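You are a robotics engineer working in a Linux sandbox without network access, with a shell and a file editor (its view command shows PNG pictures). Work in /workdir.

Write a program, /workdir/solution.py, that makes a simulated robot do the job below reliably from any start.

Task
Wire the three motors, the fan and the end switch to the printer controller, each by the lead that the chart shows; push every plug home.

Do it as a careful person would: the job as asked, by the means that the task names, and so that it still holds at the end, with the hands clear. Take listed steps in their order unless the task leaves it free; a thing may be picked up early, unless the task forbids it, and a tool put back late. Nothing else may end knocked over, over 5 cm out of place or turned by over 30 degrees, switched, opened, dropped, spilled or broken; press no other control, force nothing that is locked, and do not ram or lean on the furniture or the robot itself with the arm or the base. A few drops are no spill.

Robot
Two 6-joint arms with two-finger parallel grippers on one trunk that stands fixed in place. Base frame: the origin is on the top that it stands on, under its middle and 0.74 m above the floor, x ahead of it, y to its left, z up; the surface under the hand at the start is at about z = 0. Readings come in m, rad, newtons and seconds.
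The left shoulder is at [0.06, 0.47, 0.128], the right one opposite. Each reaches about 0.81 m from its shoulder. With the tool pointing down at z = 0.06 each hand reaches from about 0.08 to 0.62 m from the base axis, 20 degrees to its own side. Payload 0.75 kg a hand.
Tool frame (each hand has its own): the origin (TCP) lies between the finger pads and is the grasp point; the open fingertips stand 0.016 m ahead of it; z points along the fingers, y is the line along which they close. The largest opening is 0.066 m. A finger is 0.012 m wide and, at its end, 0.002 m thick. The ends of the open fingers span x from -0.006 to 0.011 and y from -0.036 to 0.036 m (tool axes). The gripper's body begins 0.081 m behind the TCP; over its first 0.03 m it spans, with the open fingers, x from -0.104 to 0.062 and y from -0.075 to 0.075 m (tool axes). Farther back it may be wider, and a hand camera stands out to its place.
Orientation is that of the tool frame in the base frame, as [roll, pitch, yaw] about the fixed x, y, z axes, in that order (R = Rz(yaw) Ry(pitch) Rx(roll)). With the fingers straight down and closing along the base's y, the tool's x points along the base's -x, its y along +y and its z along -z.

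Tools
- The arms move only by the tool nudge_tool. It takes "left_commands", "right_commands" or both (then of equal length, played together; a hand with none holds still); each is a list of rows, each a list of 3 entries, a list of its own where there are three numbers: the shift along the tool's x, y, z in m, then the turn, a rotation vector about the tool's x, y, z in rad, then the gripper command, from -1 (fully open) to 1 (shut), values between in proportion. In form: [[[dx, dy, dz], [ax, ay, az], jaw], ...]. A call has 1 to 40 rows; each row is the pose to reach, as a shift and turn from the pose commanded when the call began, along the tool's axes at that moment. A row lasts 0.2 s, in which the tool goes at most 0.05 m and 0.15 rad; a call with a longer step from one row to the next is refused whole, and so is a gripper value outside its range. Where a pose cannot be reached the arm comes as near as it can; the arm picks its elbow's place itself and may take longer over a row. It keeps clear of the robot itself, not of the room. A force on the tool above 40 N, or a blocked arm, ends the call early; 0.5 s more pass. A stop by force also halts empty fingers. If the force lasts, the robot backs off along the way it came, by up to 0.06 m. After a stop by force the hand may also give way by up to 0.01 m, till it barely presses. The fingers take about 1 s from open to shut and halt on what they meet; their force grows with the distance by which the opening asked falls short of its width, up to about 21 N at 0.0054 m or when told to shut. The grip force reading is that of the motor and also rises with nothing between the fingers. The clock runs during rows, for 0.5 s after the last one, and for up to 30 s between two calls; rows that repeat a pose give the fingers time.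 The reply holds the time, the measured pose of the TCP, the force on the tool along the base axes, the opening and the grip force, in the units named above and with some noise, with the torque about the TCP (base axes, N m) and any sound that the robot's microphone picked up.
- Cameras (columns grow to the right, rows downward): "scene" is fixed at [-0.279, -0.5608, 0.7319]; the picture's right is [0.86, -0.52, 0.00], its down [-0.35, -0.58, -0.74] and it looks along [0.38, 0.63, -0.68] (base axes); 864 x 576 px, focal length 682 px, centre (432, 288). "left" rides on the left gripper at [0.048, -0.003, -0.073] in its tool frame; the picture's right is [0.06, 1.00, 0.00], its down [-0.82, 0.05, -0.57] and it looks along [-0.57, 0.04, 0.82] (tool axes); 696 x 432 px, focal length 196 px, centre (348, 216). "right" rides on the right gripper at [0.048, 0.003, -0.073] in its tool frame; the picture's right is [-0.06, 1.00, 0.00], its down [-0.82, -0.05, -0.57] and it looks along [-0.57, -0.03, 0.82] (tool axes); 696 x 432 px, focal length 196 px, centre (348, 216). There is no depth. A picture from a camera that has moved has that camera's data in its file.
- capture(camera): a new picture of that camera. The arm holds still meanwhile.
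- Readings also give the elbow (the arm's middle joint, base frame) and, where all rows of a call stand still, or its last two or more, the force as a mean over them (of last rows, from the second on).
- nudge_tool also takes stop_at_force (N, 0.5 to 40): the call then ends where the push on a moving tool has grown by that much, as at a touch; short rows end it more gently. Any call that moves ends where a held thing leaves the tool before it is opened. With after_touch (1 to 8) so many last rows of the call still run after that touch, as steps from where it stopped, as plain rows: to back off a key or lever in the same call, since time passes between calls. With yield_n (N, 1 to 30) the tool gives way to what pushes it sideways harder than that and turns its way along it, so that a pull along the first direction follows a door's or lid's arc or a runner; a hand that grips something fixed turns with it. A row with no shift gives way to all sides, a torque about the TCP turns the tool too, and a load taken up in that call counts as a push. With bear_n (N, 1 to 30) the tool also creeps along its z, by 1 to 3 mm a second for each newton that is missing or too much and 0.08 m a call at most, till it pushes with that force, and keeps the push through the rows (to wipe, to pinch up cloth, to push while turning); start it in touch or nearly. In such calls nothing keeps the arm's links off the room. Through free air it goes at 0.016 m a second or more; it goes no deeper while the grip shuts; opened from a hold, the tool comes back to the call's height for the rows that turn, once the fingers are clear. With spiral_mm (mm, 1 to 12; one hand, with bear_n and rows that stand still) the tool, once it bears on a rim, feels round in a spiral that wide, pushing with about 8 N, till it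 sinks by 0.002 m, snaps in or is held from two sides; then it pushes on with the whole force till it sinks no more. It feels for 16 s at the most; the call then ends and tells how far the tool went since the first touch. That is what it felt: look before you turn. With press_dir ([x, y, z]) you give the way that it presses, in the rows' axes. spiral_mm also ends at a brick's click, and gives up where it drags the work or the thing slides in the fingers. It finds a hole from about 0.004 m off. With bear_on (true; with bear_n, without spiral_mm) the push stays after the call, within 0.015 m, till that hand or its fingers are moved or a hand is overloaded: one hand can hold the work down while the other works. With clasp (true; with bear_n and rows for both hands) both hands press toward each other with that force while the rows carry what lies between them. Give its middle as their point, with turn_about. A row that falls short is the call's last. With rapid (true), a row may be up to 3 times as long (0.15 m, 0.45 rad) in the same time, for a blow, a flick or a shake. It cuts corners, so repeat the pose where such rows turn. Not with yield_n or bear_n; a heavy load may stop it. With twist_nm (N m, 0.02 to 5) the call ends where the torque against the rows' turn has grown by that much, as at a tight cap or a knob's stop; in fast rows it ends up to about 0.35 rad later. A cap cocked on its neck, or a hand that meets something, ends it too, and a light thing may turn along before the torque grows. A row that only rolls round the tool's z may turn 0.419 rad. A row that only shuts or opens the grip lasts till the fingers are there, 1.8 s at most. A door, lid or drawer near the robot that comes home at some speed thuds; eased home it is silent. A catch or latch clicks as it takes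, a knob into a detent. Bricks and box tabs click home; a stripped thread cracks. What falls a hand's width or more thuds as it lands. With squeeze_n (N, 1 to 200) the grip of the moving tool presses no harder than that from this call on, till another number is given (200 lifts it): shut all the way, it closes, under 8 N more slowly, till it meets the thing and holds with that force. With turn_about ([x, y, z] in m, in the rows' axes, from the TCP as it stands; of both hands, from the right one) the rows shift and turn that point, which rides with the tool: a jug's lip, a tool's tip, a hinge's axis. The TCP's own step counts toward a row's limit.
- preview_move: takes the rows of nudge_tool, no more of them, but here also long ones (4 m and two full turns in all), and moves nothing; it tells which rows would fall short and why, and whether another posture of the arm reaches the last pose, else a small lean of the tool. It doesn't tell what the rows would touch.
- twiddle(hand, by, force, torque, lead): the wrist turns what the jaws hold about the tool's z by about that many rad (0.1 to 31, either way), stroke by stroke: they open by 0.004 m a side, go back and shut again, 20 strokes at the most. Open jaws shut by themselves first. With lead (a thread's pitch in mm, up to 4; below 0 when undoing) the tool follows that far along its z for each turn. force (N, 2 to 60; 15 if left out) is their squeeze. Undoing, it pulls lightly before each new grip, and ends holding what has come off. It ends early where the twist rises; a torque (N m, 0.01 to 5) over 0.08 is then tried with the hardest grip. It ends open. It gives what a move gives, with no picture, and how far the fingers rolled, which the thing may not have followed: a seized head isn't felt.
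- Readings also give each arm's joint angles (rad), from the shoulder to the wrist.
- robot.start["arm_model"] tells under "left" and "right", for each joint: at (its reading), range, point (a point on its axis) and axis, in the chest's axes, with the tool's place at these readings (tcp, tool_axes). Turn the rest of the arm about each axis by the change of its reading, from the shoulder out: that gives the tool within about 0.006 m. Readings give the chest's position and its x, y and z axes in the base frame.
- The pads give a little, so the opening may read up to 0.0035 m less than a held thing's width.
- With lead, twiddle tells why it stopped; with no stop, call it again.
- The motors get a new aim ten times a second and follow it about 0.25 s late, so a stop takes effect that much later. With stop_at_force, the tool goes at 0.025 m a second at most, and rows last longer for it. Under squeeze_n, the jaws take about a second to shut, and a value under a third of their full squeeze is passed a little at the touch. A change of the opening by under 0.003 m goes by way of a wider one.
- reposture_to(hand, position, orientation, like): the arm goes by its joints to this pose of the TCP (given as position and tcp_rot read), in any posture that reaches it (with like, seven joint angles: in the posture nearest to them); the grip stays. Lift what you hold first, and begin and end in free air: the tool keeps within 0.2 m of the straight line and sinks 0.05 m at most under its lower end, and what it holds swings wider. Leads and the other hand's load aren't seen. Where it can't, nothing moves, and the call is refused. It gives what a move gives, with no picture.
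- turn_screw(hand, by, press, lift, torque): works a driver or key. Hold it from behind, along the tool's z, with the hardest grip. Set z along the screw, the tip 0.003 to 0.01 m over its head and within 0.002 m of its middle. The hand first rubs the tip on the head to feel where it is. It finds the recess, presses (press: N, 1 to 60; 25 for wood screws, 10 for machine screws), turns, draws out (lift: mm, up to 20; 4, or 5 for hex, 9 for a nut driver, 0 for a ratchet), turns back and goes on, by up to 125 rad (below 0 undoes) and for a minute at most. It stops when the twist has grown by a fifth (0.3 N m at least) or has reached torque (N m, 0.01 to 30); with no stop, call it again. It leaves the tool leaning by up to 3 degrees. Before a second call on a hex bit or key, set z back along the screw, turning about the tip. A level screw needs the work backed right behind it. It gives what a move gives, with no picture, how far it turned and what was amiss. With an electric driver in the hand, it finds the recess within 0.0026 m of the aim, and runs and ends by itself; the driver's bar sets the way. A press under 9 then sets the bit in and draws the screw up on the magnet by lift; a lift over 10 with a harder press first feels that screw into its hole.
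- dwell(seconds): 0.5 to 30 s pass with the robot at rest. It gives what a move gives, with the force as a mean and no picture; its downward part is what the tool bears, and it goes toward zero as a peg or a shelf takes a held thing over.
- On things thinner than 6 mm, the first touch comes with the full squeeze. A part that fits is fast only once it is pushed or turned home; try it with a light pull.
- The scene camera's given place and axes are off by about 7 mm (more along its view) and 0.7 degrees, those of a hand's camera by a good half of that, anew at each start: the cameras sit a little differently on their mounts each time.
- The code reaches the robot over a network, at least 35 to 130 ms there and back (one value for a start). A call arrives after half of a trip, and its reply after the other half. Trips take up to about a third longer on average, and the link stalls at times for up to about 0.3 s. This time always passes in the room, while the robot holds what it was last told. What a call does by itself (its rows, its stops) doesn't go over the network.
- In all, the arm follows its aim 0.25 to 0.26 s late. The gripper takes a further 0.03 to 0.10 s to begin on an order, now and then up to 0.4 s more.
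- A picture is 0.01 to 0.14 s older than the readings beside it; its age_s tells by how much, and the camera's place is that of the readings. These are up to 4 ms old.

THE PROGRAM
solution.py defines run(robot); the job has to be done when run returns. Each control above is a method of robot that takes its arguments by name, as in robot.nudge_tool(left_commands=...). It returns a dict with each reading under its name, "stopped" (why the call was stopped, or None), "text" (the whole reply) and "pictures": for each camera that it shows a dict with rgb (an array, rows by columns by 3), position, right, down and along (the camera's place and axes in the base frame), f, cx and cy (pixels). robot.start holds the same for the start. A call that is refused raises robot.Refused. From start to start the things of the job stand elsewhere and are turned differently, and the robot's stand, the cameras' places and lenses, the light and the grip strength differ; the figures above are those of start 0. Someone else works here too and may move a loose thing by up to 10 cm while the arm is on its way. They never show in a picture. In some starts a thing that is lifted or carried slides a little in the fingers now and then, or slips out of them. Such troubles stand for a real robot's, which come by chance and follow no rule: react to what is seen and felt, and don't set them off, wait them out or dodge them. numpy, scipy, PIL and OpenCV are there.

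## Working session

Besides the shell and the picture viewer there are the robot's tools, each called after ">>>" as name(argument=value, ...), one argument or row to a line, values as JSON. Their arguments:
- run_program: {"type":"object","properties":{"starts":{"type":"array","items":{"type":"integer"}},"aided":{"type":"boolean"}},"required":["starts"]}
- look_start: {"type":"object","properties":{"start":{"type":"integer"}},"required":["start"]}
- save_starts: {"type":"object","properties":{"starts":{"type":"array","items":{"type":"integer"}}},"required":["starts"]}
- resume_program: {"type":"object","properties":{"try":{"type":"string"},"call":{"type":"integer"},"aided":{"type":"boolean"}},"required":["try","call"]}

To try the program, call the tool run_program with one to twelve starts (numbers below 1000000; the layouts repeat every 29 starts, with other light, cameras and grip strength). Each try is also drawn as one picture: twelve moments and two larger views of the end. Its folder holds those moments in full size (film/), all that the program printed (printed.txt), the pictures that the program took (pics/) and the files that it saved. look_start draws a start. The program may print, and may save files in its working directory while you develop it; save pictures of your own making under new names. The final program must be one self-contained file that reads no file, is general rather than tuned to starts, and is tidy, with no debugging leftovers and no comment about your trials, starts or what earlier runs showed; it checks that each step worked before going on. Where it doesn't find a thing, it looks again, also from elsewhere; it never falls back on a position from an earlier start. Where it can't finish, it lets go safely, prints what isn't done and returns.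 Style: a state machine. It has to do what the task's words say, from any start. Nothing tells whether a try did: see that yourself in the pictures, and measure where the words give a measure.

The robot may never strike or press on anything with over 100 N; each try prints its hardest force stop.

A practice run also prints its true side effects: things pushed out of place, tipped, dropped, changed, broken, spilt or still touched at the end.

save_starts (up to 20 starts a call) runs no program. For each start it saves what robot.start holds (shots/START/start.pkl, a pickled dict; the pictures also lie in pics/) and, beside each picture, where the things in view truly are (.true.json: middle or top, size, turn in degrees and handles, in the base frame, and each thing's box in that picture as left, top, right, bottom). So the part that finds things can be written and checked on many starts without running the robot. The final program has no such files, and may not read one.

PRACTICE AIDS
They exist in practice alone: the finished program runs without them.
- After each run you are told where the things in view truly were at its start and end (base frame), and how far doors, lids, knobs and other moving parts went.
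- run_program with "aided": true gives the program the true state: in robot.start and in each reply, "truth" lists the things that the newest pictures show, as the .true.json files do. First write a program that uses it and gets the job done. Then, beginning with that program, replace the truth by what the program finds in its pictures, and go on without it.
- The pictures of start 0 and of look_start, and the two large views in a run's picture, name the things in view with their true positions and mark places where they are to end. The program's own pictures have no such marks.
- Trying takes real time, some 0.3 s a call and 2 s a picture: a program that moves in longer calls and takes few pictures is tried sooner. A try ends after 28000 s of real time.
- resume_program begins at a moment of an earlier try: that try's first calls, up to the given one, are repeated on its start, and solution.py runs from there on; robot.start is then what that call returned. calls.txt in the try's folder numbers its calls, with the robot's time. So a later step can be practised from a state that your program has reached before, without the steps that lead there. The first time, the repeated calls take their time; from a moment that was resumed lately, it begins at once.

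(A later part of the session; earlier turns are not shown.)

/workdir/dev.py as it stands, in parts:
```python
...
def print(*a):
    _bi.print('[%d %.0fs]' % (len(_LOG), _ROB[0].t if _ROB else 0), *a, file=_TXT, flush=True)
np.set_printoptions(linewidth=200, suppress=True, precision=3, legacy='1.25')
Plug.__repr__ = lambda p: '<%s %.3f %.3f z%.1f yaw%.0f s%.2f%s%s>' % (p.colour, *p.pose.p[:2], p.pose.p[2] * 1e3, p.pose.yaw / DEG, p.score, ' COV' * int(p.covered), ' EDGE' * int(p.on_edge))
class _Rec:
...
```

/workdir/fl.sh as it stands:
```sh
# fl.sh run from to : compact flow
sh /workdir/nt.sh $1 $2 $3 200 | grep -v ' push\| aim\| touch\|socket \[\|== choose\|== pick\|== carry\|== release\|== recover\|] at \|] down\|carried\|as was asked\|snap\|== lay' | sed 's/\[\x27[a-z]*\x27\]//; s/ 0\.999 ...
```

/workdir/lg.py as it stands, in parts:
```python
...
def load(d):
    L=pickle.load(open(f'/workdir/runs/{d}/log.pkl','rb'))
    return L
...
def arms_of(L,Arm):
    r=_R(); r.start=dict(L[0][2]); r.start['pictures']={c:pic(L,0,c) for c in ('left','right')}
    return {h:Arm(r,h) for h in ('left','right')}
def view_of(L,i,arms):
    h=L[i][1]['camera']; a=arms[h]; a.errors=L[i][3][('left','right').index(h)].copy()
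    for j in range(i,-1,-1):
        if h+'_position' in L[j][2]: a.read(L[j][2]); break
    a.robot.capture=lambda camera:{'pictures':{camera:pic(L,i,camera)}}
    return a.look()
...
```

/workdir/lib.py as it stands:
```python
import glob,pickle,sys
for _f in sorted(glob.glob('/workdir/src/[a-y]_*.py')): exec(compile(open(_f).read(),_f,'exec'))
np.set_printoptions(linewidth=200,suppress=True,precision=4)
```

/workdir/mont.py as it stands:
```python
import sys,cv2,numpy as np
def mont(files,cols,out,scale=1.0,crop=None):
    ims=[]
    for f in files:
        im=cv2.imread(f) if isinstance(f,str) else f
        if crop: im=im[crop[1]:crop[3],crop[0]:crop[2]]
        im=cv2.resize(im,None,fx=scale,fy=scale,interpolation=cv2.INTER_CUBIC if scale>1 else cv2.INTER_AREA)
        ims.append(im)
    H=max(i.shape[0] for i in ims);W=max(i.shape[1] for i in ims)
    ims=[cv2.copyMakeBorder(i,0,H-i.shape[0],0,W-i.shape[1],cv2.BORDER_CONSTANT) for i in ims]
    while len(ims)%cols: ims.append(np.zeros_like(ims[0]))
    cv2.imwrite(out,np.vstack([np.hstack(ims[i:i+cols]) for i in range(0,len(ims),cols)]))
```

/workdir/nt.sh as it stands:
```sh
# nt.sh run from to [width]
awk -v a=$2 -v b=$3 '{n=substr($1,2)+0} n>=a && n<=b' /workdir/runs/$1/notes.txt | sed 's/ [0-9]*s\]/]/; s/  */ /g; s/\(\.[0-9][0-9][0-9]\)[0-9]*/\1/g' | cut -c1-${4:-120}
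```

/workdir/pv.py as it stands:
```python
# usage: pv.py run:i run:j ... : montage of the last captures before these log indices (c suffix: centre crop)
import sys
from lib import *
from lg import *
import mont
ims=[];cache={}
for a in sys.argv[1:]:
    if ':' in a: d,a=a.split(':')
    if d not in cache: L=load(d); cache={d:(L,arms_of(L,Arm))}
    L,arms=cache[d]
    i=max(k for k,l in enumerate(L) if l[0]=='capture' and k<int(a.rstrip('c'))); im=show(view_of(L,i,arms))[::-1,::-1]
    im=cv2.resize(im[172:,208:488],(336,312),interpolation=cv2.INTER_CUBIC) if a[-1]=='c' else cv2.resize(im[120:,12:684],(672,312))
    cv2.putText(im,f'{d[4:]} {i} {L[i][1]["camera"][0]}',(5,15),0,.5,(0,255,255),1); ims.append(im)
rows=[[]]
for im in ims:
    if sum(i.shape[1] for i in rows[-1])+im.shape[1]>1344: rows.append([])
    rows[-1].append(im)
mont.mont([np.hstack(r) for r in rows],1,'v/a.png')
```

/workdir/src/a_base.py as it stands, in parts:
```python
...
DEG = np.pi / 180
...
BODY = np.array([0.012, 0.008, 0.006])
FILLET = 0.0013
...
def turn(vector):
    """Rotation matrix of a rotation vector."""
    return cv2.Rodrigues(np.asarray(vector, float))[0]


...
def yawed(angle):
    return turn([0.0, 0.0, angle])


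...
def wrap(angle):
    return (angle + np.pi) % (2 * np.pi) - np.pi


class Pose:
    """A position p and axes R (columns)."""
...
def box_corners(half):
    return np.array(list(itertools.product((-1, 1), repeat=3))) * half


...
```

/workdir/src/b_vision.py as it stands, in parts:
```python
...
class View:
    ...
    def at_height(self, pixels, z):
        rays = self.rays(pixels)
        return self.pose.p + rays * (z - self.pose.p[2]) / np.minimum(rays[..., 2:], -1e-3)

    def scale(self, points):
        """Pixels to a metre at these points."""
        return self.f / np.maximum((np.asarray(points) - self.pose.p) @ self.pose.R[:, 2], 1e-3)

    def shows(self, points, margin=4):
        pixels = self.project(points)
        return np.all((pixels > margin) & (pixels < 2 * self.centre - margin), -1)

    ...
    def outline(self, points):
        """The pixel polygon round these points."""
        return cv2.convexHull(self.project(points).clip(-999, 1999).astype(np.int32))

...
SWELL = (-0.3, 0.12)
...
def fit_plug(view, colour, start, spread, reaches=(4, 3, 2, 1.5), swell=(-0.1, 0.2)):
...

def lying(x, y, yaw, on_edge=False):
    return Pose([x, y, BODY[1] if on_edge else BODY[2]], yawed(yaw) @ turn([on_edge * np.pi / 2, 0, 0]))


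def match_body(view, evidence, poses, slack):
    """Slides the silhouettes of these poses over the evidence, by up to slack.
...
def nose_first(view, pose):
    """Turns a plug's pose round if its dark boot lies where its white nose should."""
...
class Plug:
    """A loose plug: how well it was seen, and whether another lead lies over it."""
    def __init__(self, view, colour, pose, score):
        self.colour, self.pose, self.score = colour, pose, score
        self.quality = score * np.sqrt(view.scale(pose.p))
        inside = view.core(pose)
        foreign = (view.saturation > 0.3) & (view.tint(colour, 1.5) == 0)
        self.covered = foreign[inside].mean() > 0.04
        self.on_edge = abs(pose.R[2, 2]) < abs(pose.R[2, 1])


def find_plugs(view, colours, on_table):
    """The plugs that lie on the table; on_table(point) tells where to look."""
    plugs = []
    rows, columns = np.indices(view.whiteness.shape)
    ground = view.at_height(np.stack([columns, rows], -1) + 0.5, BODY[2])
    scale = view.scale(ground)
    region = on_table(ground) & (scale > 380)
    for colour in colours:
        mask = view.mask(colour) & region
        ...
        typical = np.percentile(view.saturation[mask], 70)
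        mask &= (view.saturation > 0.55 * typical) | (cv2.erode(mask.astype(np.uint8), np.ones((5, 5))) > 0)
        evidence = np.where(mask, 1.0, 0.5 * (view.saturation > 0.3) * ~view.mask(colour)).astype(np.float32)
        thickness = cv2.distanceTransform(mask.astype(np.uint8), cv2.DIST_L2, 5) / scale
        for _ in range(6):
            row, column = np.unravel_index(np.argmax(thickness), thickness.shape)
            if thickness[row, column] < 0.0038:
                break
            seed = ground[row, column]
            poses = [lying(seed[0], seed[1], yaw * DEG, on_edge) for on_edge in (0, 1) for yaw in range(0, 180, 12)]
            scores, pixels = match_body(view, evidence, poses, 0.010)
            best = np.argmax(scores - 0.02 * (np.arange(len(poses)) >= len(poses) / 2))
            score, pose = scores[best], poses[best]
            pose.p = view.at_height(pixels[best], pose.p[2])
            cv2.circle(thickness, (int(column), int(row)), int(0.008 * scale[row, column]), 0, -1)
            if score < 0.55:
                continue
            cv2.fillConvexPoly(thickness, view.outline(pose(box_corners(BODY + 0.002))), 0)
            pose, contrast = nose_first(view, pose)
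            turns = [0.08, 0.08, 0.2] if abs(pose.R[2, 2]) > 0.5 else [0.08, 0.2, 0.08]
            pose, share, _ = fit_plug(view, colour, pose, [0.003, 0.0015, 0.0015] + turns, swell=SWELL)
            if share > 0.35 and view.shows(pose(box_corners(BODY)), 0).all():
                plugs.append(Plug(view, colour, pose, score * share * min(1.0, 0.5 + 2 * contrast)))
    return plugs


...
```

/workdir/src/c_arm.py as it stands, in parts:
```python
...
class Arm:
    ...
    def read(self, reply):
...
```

View /workdir/v/a.png

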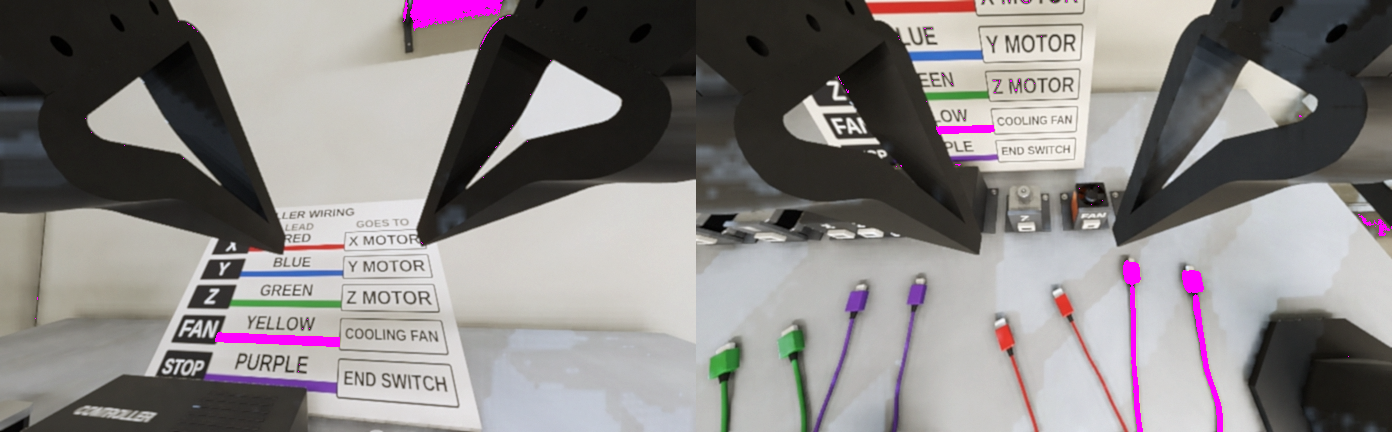

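```bash
cd /workdir; python - <<'E'
p='src/b_vision.py'; s=open(p).read()
s=s.replace('''def lying(x, y, yaw, on_edge=False):
    return Pose([x, y, BODY[1] if on_edge else BODY[2]], yawed(yaw) @ turn([on_edge * np.pi / 2, 0, 0]))
''','''def lying(x, y, yaw, roll=0.0):
    """The pose of a plug that rests on the table."""
    height = FILLET + (BODY[1:] - FILLET) @ np.abs([np.sin(roll), np.cos(roll)])
    return Pose([x, y, height], yawed(yaw) @ turn([roll, 0, 0]))
''')
s=s.replace('''        self.on_edge = abs(pose.R[2, 2]) < abs(pose.R[2, 1])
''','''        self.roll = wrap(2 * np.arctan2(pose.R[2, 1], pose.R[2, 2])) / 2
''')
a=s.index("            seed = ground[row, column]"); b=s.index("    return plugs\n")
s=s[:a]+'''            cv2.circle(thickness, (int(column), int(row)), int(0.008 * scale[row, column]), 0, -1)
            plug = fit_lying(view, colour, evidence, ground[row, column])
            if plug:
                cv2.fillConvexPoly(thickness, view.outline(plug.pose(box_corners(BODY + 0.002))), 0)
                if plug.score > 0.2 and view.shows(plug.pose(box_corners(BODY)), 0).all():
                    plugs.append(plug)
'''+s[b:]
s=s.replace('''def find_plugs(view, colours, on_table):''','''def fit_lying(view, colour, evidence, seed):
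    """The plug that lies at about this point, or None. A twisted cable may keep it from lying flat."""
    def best_match(point, yaws, rolls, slack):
        poses = [lying(*point[:2], yaw, roll) for yaw in yaws for roll in rolls]
        scores, pixels = match_body(view, evidence, poses, slack)
        best = np.argmax(scores)
        poses[best].p = view.at_height(pixels[best], poses[best].p[2])
        return poses[best], scores[best]

    rough, score = best_match(seed, np.arange(0, 180, 12) * DEG, np.array([0, 90]) * DEG, 0.010)
    if score < 0.55:
        return None
    rough, contrast = nose_first(view, rough)
    plugs = []
    for rolls, handicap in (([0], 0.0), ([90], 0.03), ([20, 35, 50, 65], 0.05), ([-20, -35, -50, -65], 0.05)):
        pose, score = best_match(rough.p, rough.yaw + np.array([-7, 0, 7]) * DEG, np.array(rolls) * DEG, 0.003)
        turns = [0.08, 0.08, 0.2] if abs(pose.R[2, 2]) > 0.7 else [0.08, 0.2, 0.08]
        pose, share, _ = fit_plug(view, colour, pose, [0.003, 0.0015, 0.0015] + turns, swell=SWELL)
        plugs.append((score * share - handicap, pose, score * share * min(1.0, 0.5 + 2 * contrast)))
    global DBG; DBG = [(round(m, 2), round(np.arctan2(p.R[2, 1], p.R[2, 2]) / DEG)) for m, p, _ in plugs]  # dbg
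    plug = Plug(view, colour, *max(plugs, key=lambda plug: plug[0])[1:])
    plug.dbg = DBG  # dbg
    return plug


def find_plugs(view, colours, on_table):''')
open(p,'w').write(s)
p='dev.py'; s=open(p).read()
s=s.replace("' EDGE' * int(p.on_edge)","' R%.0f' % (p.roll / DEG) * int(abs(p.roll) > 0.12)")
open(p,'w').write(s)
E
cat > det1.py <<'E'
# roll estimates in hover pictures against truth
from lib import *
from lg import *
import re,time
for d in sys.argv[1:]:
    L=load(d); arms=arms_of(L,Arm)
    for l in open(f'runs/{d}/notes.txt'):
        m=re.match(r'\[(\d+) \d+s\] near <(\w+) (\S+) (\S+)',l)
        if not m: continue
        i=int(m[1])-1; c=m[2]; p=np.array([float(m[3]),float(m[4])])
        v=view_of(L,i,arms); t=time.time()
        P=[q for q in find_plugs(v,[c],lambda p:p[...,0]<0.6) if np.linalg.norm(q.pose.p[:2]-p)<0.02]
        T=next((L[j][2].get('truth') for j in range(i,-1,-1) if L[j][2].get('truth')),[])
        T=[x for x in T if x['name']==c+' plug' and np.linalg.norm(np.array(x['centre'][:2])-p)<0.02]
        w=[re.search(r'width (\S+)',k)[1][:6] for k in open(f'runs/{d}/notes.txt') if ' width ' in k and 0<int(k[1:].split()[0])-i<9]
        if not P: print(d,i,c,'MISSING'); continue
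        q=P[0]
        if abs(q.roll)>0.15 or (T and T[0]['foot_top_z'][1]-T[0]['foot_top_z'][0]>0.0135) or (w and not 0.0138<float(w[0])<0.016):
            print(d[4:],i,c,'roll %.0f z%.1f'%(q.roll/DEG,q.pose.p[2]*1e3),q.dbg,'truth',T[0]['foot_top_z'] if T else None,w[:1],'%.2fs'%(time.time()-t))
E
python det1.py 013_start1 013_start3 013_start4 013_start2 012_start4 012_start2 012_start1
```

```text
013_start1 50 red MISSING
start1 321 green roll 6 z5.5 [(np.float64(0.78), 6), (np.float64(0.31), 79), (np.float64(0.68), 8), (np.float64(0.43), -5)] truth [-0.001, 0.019] ['0.0149'] 0.34s
start1 362 green roll 24 z9.5 [(np.float64(0.74), 22), (np.float64(0.26), 81), (np.float64(0.77), 24), (np.float64(0.5), -28)] truth [0.0, 0.018] ['0.0181'] 0.32s
start1 400 green roll 25 z9.3 [(np.float64(0.36), 7), (np.float64(0.25), 82), (np.float64(0.76), 25), (np.float64(0.48), -43)] truth [0.0, 0.018] ['0.0148'] 0.38s
start1 506 blue roll -90 z7.8 [(np.float64(0.38), -1), (np.float64(0.76), 90), (np.float64(0.57), 88), (np.float64(0.58), -88)] truth [0.0, 0.016] ['0.0107'] 0.36s
start3 125 red roll 1 z7.0 [(np.float64(0.77), 1), (np.float64(0.3), 104), (np.float64(0.66), 7), (np.float64(0.63), -7)] truth [-0.001, 0.015] ['0.0146'] 0.70s
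start3 331 green roll 0 z6.8 [(np.float64(0.74), 0), (np.float64(0.27), 73), (np.float64(0.6), 8), (np.float64(0.6), -7)] truth [-0.002, 0.019] ['0.0148'] 1.77s
start3 357 green roll -0 z6.9 [(np.float64(0.74), 0), (np.float64(0.21), 106), (np.float64(0.63), 6), (np.float64(0.6), -9)] truth [-0.002, 0.019] ['0.015'] 0.30s
start3 383 green roll 0 z6.5 [(np.float64(0.73), 0), (np.float64(0.28), 77), (np.float64(0.6), 7), (np.float64(0.6), -7)] truth [-0.002, 0.018] ['0.0149'] 0.32s
start3 409 green roll 3 z7.2 [(np.float64(0.78), 3), (np.float64(0.36), 75), (np.float64(0.68), 9), (np.float64(0.63), -5)] truth [-0.001, 0.018] ['0.015'] 0.32s
start3 435 green roll 9 z7.1 [(np.float64(0.64), -1), (np.float64(0.3), 79), (np.float64(0.71), 9), (np.float64(0.47), -65)] truth [0.0, 0.017] ['0.0147'] 0.36s
start3 461 green roll 6 z6.0 [(np.float64(0.75), 6), (np.float64(0.34), 82), (np.float64(0.65), 8), (np.float64(0.5), -67)] truth [0.0, 0.016] ['0.015'] 0.33s
start3 502 green roll 6 z7.1 [(np.float64(0.63), 9), (np.float64(0.32), 81), (np.float64(0.65), 6), (np.float64(0.54), -70)] truth [0.0, 0.016] ['0.0148'] 0.33s
start3 631 green roll 1 z5.9 [(np.float64(0.54), 1), (np.float64(0.16), 105), (np.float64(0.43), 3), (np.float64(0.42), -9)] truth [0.0, 0.014] [] 0.31s
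start3 658 green roll -3 z6.1 [(np.float64(0.79), -3), (np.float64(0.31), 106), (np.float64(0.65), 8), (np.float64(0.68), -4)] truth [-0.001, 0.015] ['0.0149'] 0.31s
start4 187 red roll -0 z7.2 [(np.float64(0.8), 0), (np.float64(0.38), 107), (np.float64(0.67), 7), (np.float64(0.69), -6)] truth [-0.001, 0.016] ['0.0149'] 0.66s
start4 225 red roll 8 z7.2 [(np.float64(0.81), 8), (np.float64(0.36), 78), (np.float64(0.73), 9), (np.float64(0.51), -64)] truth [0.0, 0.015] ['0.0152'] 0.35s
start4 399 green roll -0 z7.4 [(np.float64(0.77), 0), (np.float64(0.29), 103), (np.float64(0.64), 5), (np.float64(0.66), -11)] truth [-0.001, 0.015] ['0.015'] 0.30s
start4 437 green roll -90 z8.8 [(np.float64(0.42), 2), (np.float64(0.77), 90), (np.float64(0.58), 88), (np.float64(0.58), -88)] truth [0.0, 0.017] ['0.011'] 0.33s
start4 622 green roll 37 z10.4 [(np.float64(0.46), -18), (np.float64(0.22), 82), (np.float64(0.72), 37), (np.float64(0.44), -25)] truth [0.0, 0.021] ['0.0186'] 0.39s
start4 644 green roll 48 z10.5 [(np.float64(0.5), -17), (np.float64(0.46), 59), (np.float64(0.76), 48), (np.float64(0.46), -23)] truth [0.0, 0.022] ['0.0177'] 0.39s
start4 669 green roll 30 z9.8 [(np.float64(0.57), 25), (np.float64(0.24), 83), (np.float64(0.71), 30), (np.float64(0.49), -30)] truth [-0.002, 0.026] ['0.019'] 0.30s
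start4 727 green roll 69 z9.2 [(np.float64(0.69), -6), (np.float64(0.34), 101), (np.float64(0.72), 69), (np.float64(0.29), -74)] truth [0.0, 0.019] ['0.0112'] 0.47s
start4 750 green roll 57 z10.2 [(np.float64(0.34), -4), (np.float64(0.22), 105), (np.float64(0.51), 57), (np.float64(0.49), -24)] truth [-0.001, 0.026] ['0.0114'] 0.29s
013_start2 58 red MISSING
013_start2 99 red MISSING
start4 219 yellow roll -90 z8.7 [(np.float64(0.62), -10), (np.float64(0.84), 90), (np.float64(0.66), 77), (np.float64(0.16), -13)] truth [0.0, 0.016] ['0.0107'] 1.02s
start4 258 yellow roll 86 z10.5 [(np.float64(0.63), -11), (np.float64(0.84), 86), (np.float64(0.68), 81), (np.float64(0.6), -86)] truth [0.0, 0.017] ['0.0109'] 0.28s
start4 293 yellow roll -90 z9.8 [(np.float64(0.32), 2), (np.float64(0.85), 90), (np.float64(0.61), 83), (np.float64(0.61), -85)] truth [0.0, 0.017] ['0.0112'] 0.27s
start4 328 yellow roll 12 z6.2 [(np.float64(0.53), 12), (np.float64(0.33), 102), (np.float64(0.48), 31), (np.float64(0.28), -27)] truth [-0.004, 0.03] ['0.0155'] 1.42s
start4 364 yellow roll 7 z9.0 [(np.float64(0.67), 7), (np.float64(0.37), 99), (np.float64(0.62), 10), (np.float64(0.38), -70)] truth [-0.004, 0.029] [] 1.44s
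start4 367 yellow roll 60 z9.9 [(np.float64(0.3), -2), (np.float64(0.24), 66), (np.float64(0.42), 60), (np.float64(0.4), -51)] truth [-0.004, 0.029] ['0.015'] 0.88s
start4 419 yellow roll 47 z10.5 [(np.float64(0.57), 14), (np.float64(0.24), 100), (np.float64(0.77), 47), (np.float64(0.5), -26)] truth [0.0, 0.02] ['0.0183'] 0.67s
start4 478 yellow roll 26 z10.0 [(np.float64(0.56), -14), (np.float64(0.32), 70), (np.float64(0.82), 26), (np.float64(0.68), -22)] truth [-0.001, 0.023] ['0.0183'] 0.27s
start4 537 yellow roll 25 z9.3 [(np.float64(0.69), -10), (np.float64(0.37), 70), (np.float64(0.84), 25), (np.float64(0.65), -45)] truth [-0.002, 0.024] [] 0.27s
start4 540 yellow roll 25 z10.1 [(np.float64(0.7), 22), (np.float64(0.26), 110), (np.float64(0.77), 25), (np.float64(0.44), -29)] truth [-0.002, 0.024] ['0.0182'] 0.82s
start4 599 yellow roll 44 z11.0 [(np.float64(0.59), 17), (np.float64(0.3), 103), (np.float64(0.81), 44), (np.float64(0.53), -27)] truth [0.0, 0.02] ['0.0183'] 0.91s
start4 1546 blue roll -2 z6.4 [(np.float64(0.8), -2), (np.float64(0.35), 74), (np.float64(0.65), 8), (np.float64(0.69), -3)] truth [0.0, 0.014] ['0.0151'] 0.33s
start2 214 blue roll -2 z6.1 [(np.float64(0.72), -2), (np.float64(0.24), 78), (np.float64(0.63), 3), (np.float64(0.6), -3)] truth [-0.001, 0.016] ['0.015'] 0.36s
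start2 951 green roll 1 z6.3 [(np.float64(0.78), 1), (np.float64(0.41), 70), (np.float64(0.58), 66), (np.float64(0.58), -64)] truth [-0.003, 0.023] ['0.0146'] 0.33s
start2 1014 green roll -3 z6.3 [(np.float64(0.77), -3), (np.float64(0.33), 78), (np.float64(0.65), 10), (np.float64(0.64), -5)] truth [-0.001, 0.016] ['0.015'] 0.33s
012_start1 50 red MISSING
start1 567 purple roll -64 z7.5 [(np.float64(0.62), 0), (np.float64(0.57), 69), (np.float64(0.71), 66), (np.float64(0.72), -64)] truth [0.0, 0.012] ['0.0149'] 0.69s
start1 871 purple roll 0 z6.5 [(np.float64(0.87), 0), (np.float64(0.59), 105), (np.float64(0.69), 66), (np.float64(0.73), -8)] truth [0.0, 0.014] ['0.0147'] 0.30s
start1 1271 red roll -1 z8.1 [(np.float64(0.89), -1), (np.float64(0.6), 110), (np.float64(0.74), 64), (np.float64(0.73), -68)] truth [-0.003, 0.024] ['0.0153'] 0.83s
start1 1294 red roll -31 z8.5 [(np.float64(0.49), 8), (np.float64(0.31), 110), (np.float64(0.44), 19), (np.float64(0.57), -31)] truth [-0.004, 0.033] [] 0.84s
start1 1297 red roll -3 z6.5 [(np.float64(0.39), -3), (np.float64(0.29), 89), (np.float64(0.25), 15), (np.float64(0.35), -15)] truth [-0.004, 0.033] [] 1.21s
start1 1300 red roll 29 z11.1 [(np.float64(0.6), -10), (np.float64(0.58), 91), (np.float64(0.69), 29), (np.float64(0.64), -18)] truth [-0.004, 0.033] [] 0.73s
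start1 1303 red roll -0 z7.0 [(np.float64(0.4), 0), (np.float64(0.34), 89), (np.float64(0.38), 42), (np.float64(0.39), -24)] truth [-0.004, 0.033] [] 1.29s
start1 1322 red roll -64 z10.7 [(np.float64(0.77), 2), (np.float64(0.47), 68), (np.float64(0.59), 62), (np.float64(0.8), -64)] truth [-0.001, 0.022] ['0.0111'] 0.80s
start1 1348 red roll -65 z10.1 [(np.float64(0.66), 4), (np.float64(0.34), 82), (np.float64(0.58), 15), (np.float64(0.77), -65)] truth [0.0, 0.02] ['0.0108'] 0.29s
start1 1371 red roll 89 z8.0 [(np.float64(0.5), -5), (np.float64(0.75), 89), (np.float64(0.56), 87), (np.float64(0.58), -82)] truth [0.0, 0.016] ['0.0106'] 0.74s
start1 1394 red roll -48 z11.2 [(np.float64(0.37), 13), (np.float64(0.24), 101), (np.float64(0.27), 24), (np.float64(0.68), -48)] truth [-0.004, 0.034] ['0.0173'] 0.41s
start1 1428 red roll -71 z9.9 [(np.float64(0.64), 4), (np.float64(0.44), 82), (np.float64(0.4), 78), (np.float64(0.73), -71)] truth [0.0, 0.019] ['0.0107'] 0.28s
start1 1467 red roll -90 z8.6 [(np.float64(0.43), 9), (np.float64(0.81), 90), (np.float64(0.61), 88), (np.float64(0.64), -82)] truth [0.0, 0.016] ['0.0108'] 0.27s
start1 1490 red roll 89 z8.3 [(np.float64(0.45), 8), (np.float64(0.8), 89), (np.float64(0.6), 87), (np.float64(0.59), -83)] truth [0.0, 0.016] ['0.0108'] 1.29s
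start1 1513 red roll -89 z9.0 [(np.float64(0.55), 8), (np.float64(0.8), 91), (np.float64(0.62), 86), (np.float64(0.62), -82)] truth [0.0, 0.016] ['0.0109'] 1.06s
```

```bash
cd /workdir; sh fl.sh 013_start3 300 700 150 | grep -v "^.....\? width"; cat > dbg1.py <<'E'
from lib import *
from lg import *
for d,i in (('013_start1',50),('013_start2',58),('013_start2',99)):
    L=load(d); arms=arms_of(L,Arm)
    v=view_of(L,i,arms)
    for lim in (0.28,0.6):
        print(d,i,lim,[(pl.colour,pl.pose.p.round(3),round(pl.score,2)) for pl in find_plugs(v,['red'],lambda p:p[...,0]<lim)])
E
python dbg1.py; python pv.py 013_start1:51 013_start3:332c 410c 012_start1:568c 013_start2:100c
```

```text
[303] plugs green [<green 0.198 0.190 z6.0 yaw7 s0.84>, <green 0.208 0.110 z6.0 yaw7 s0.83>] [(0.0, False), (0.0, False)]
[306] near <green 0.208 0.111 z5.9 yaw7 s0.81> (0.0, False)
[312] held [ 1.898 -0.394 13.572] [-0.108 0.969 6.386] -0.294
[315] lay at [ 0.19 -0.03 0.006] 0.0 
[326] plugs green [<green 0.202 0.191 z7.9 yaw-2 s0.86 EDGE>, <green 0.245 0.039 z6.1 yaw-9 s0.87>] [(0.0, False), (0.0, False)]
[332] near <green 0.246 0.039 z6.8 yaw-8 s0.74> (0.0, False)
[338] held [ 1.188 -0.419 10.484] [ 0.73 13.25 -8.574] -0.300
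[341] lay at [ 0.19 -0.03 0.006] 0.0 
[352] plugs green [<green 0.236 0.209 z6.2 yaw2 s0.83>, <green 0.228 0.007 z6.5 yaw-25 s0.89>] [(0.0, False), (0.0, False)]
[358] near <green 0.228 0.006 z7.0 yaw-25 s0.75> (0.0, False)
[364] held [ 3.015 -0.317 10.403] [ 2.713 12.088 -25.214] 0.972 -0.293
[367] lay at [ 0.19 -0.03 0.006] 0.0 
[378] plugs green [<green 0.253 0.216 z5.6 yaw6 s0.82>, <green 0.221 -0.007 z5.9 yaw-29 s0.85>] [(0.0, False), (0.0, False)]
[384] near <green 0.221 -0.007 z6.6 yaw-30 s0.72> (0.0, False)
[390] held [ 1.947 -0.46 10.528] [ 2.71 11.346 -30.638] 0.989 -0.295
[393] lay at [ 0.19 -0.038 0.006] 0.0 
[404] plugs green [<green 0.264 0.219 z5.7 yaw10 s0.82>, <green 0.214 -0.017 z6.2 yaw-33 s0.88>] [(0.0, False), (0.0, False)]
[410] near <green 0.214 -0.017 z7.2 yaw-35 s0.78> (0.0, False)
[416] held [ 1.675 -0.423 9.853] [ 2.915 8.705 -34.619] 0.983 -0.301
[419] lay at [ 0.19 -0.046 0.006] 0.0 
[430] plugs green [<green 0.278 0.223 z5.7 yaw11 s0.83>, <green 0.210 -0.023 z6.2 yaw-36 s0.88>] [(0.0, False), (0.0, False)]
[436] near <green 0.211 -0.022 z6.2 yaw-37 s0.76> (0.0, False)
[442] held [ 3.365 -0.476 11.372] [ 2.827 7.568 -39.12 ] 0.990 -0.287
[445] lay at [ 0.174 -0.046 0.006] 0.0 
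[456] plugs green [<green 0.285 0.225 z5.9 yaw18 s0.70>, <green 0.199 -0.034 z7.4 yaw-40 s0.86>] [(0.0, False), (0.0, False)]
[462] near <green 0.200 -0.035 z6.0 yaw-43 s0.75> (0.0, False)
[468] held [ 3.581 -0.432 13.41 ] [ 1.623 1.291 -43.094] 0.976 -0.297
[471] lay at [ 0.174 -0.062 0.006] 0.0 
[498] plugs green [<green 0.292 0.227 z6.6 yaw105 s0.32>, <green 0.201 -0.040 z7.3 yaw-41 s0.84>] [(0.0, True), (0.0, False)]
[503] near <green 0.201 -0.041 z6.1 yaw-42 s0.72> (0.0, False)
[509] held [ 3.105 -1.043 12.315] [ 1.886 2.216 -42.508] -0.226
[511] tip [ 4.282 1.087 -2.19 ] 23.014
[514] == insert  7 right
[517] held [ 2.987 -0.945 12.368] [0.072 0.303 0.123] -0.227
[517] tip [ 4.178 0.951 -2.155] 23.483
[531] seated fit [-0.055 -0.35 0.037] -0.288 0.954
[536] plugs green [<green 0.267 0.179 z5.8 yaw61 s0.83>] [(0.0, False)]
[536] == tug  3 left
[546] lay at [0.19 0.119 0.006] 0.0 
[557] plugs blue [<blue 0.134 0.291 z5.7 yaw-31 s0.67>, <blue 0.093 0.222 z6.1 yaw-30 s0.75>] [(0.0, False), (0.0, False)]
[560] near <blue 0.095 0.221 z6.3 yaw-31 s0.80> (0.0, False)
[566] held [ 3.192 -0.48 13.334] [ 0.517 1.397 -32.863] 0.988 -0.284
[568] tip [ 3.935 0.607 -1.293] 21.756
[571] == insert  4 left
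[574] held [ 3.215 -0.337 13.44 ] [-0.019 1.2 0.475] 0.986 -0.285
[574] tip [ 3.949 0.419 -1.111] 22.867
[588] seated fit [-0.573 0.417 0.003] 0.646 0.958
[591] plugs blue [<blue 0.150 0.284 z5.6 yaw72 s0.75>] [(0.0, False)]
[594] near <blue 0.150 0.286 z5.9 yaw71 s0.81> (0.0, False)
[600] held [ 1.833 -0.219 12.225] [-0.486 0.795 70.861] -0.295
[602] tip [ 3.075 0.218 -2.856] 21.214
[605] == insert  1 left
[608] held [ 1.844 -0.373 12.417] [-0.018 1.076 0.385] 0.993 -0.296
[608] tip [ 3.071 0.355 -2.612] 22.364
[622] seated fit [-0.255 0.512 -0.003] 0.138 0.959
[627] plugs green [<green 0.179 0.145 z5.8 yaw43 s0.63>] [(0.0, False)]
[632] near <green 0.178 0.144 z5.9 yaw45 s0.53 COV> None
[635] plugs green [<green 0.179 0.144 z5.5 yaw44 s0.60>] [(0.0, True)]
[635] == tug  3 left
[645] lay at [0.214 0.112 0.006] 0.0 
[656] plugs green [<green 0.216 0.116 z6.1 yaw22 s0.81>] [(0.0, False)]
[659] near <green 0.215 0.117 z6.5 yaw20 s0.80> (0.0, False)
[665] held [ 2.903 -0.31 12.024] [-0.976 7.551 19.845] -0.299
[667] tip [ 4.426 0.294 -2.158] 27.890
[670] == insert  3 left
[673] held [ 2.944 -0.361 11.88 ] [-0.085 0.045 -0.868] 0.966 -0.297
[673] tip [ 4.53 0.365 -2.262] 27.950
[688] seated fit [-0.162 0.091 0.034] -0.033 0.932
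[688] == inspect  3 left
[691] seated fit [-0.254 0.618 0.055] 0.309 0.983
[691] == inspect  0 left
[694] seated fit [-0.156 0.438 0.009] 0.918 0.964
[694] == inspect  1 left
[697] seated fit [-0.019 0.283 0.056] 0.689 0.977
[697] == inspect  2 left
[700] seated fit [0.211 0.221 0.029] 0.103 0.969
[700] == inspect  3 left
013_start1 50 0.28 [('red', array([ 0.134, -0.152,  0.006]), np.float64(0.8)), ('red', array([ 0.172, -0.083,  0.006]), np.float64(0.81))]
013_start1 50 0.6 [('red', array([ 0.337, -0.208,  0.008]), np.float64(0.3)), ('red', array([ 0.134, -0.152,  0.006]), np.float64(0.8))]
013_start2 58 0.28 [('red', array([ 0.098, -0.17 ,  0.006]), np.float64(0.77)), ('red', array([ 0.138, -0.101,  0.007]), np.float64(0.76))]
013_start2 58 0.6 []
013_start2 99 0.28 [('red', array([ 0.142, -0.056,  0.007]), np.float64(0.77))]
013_start2 99 0.6 [('red', array([ 0.327, -0.258,  0.008]), np.float64(0.24))]
```

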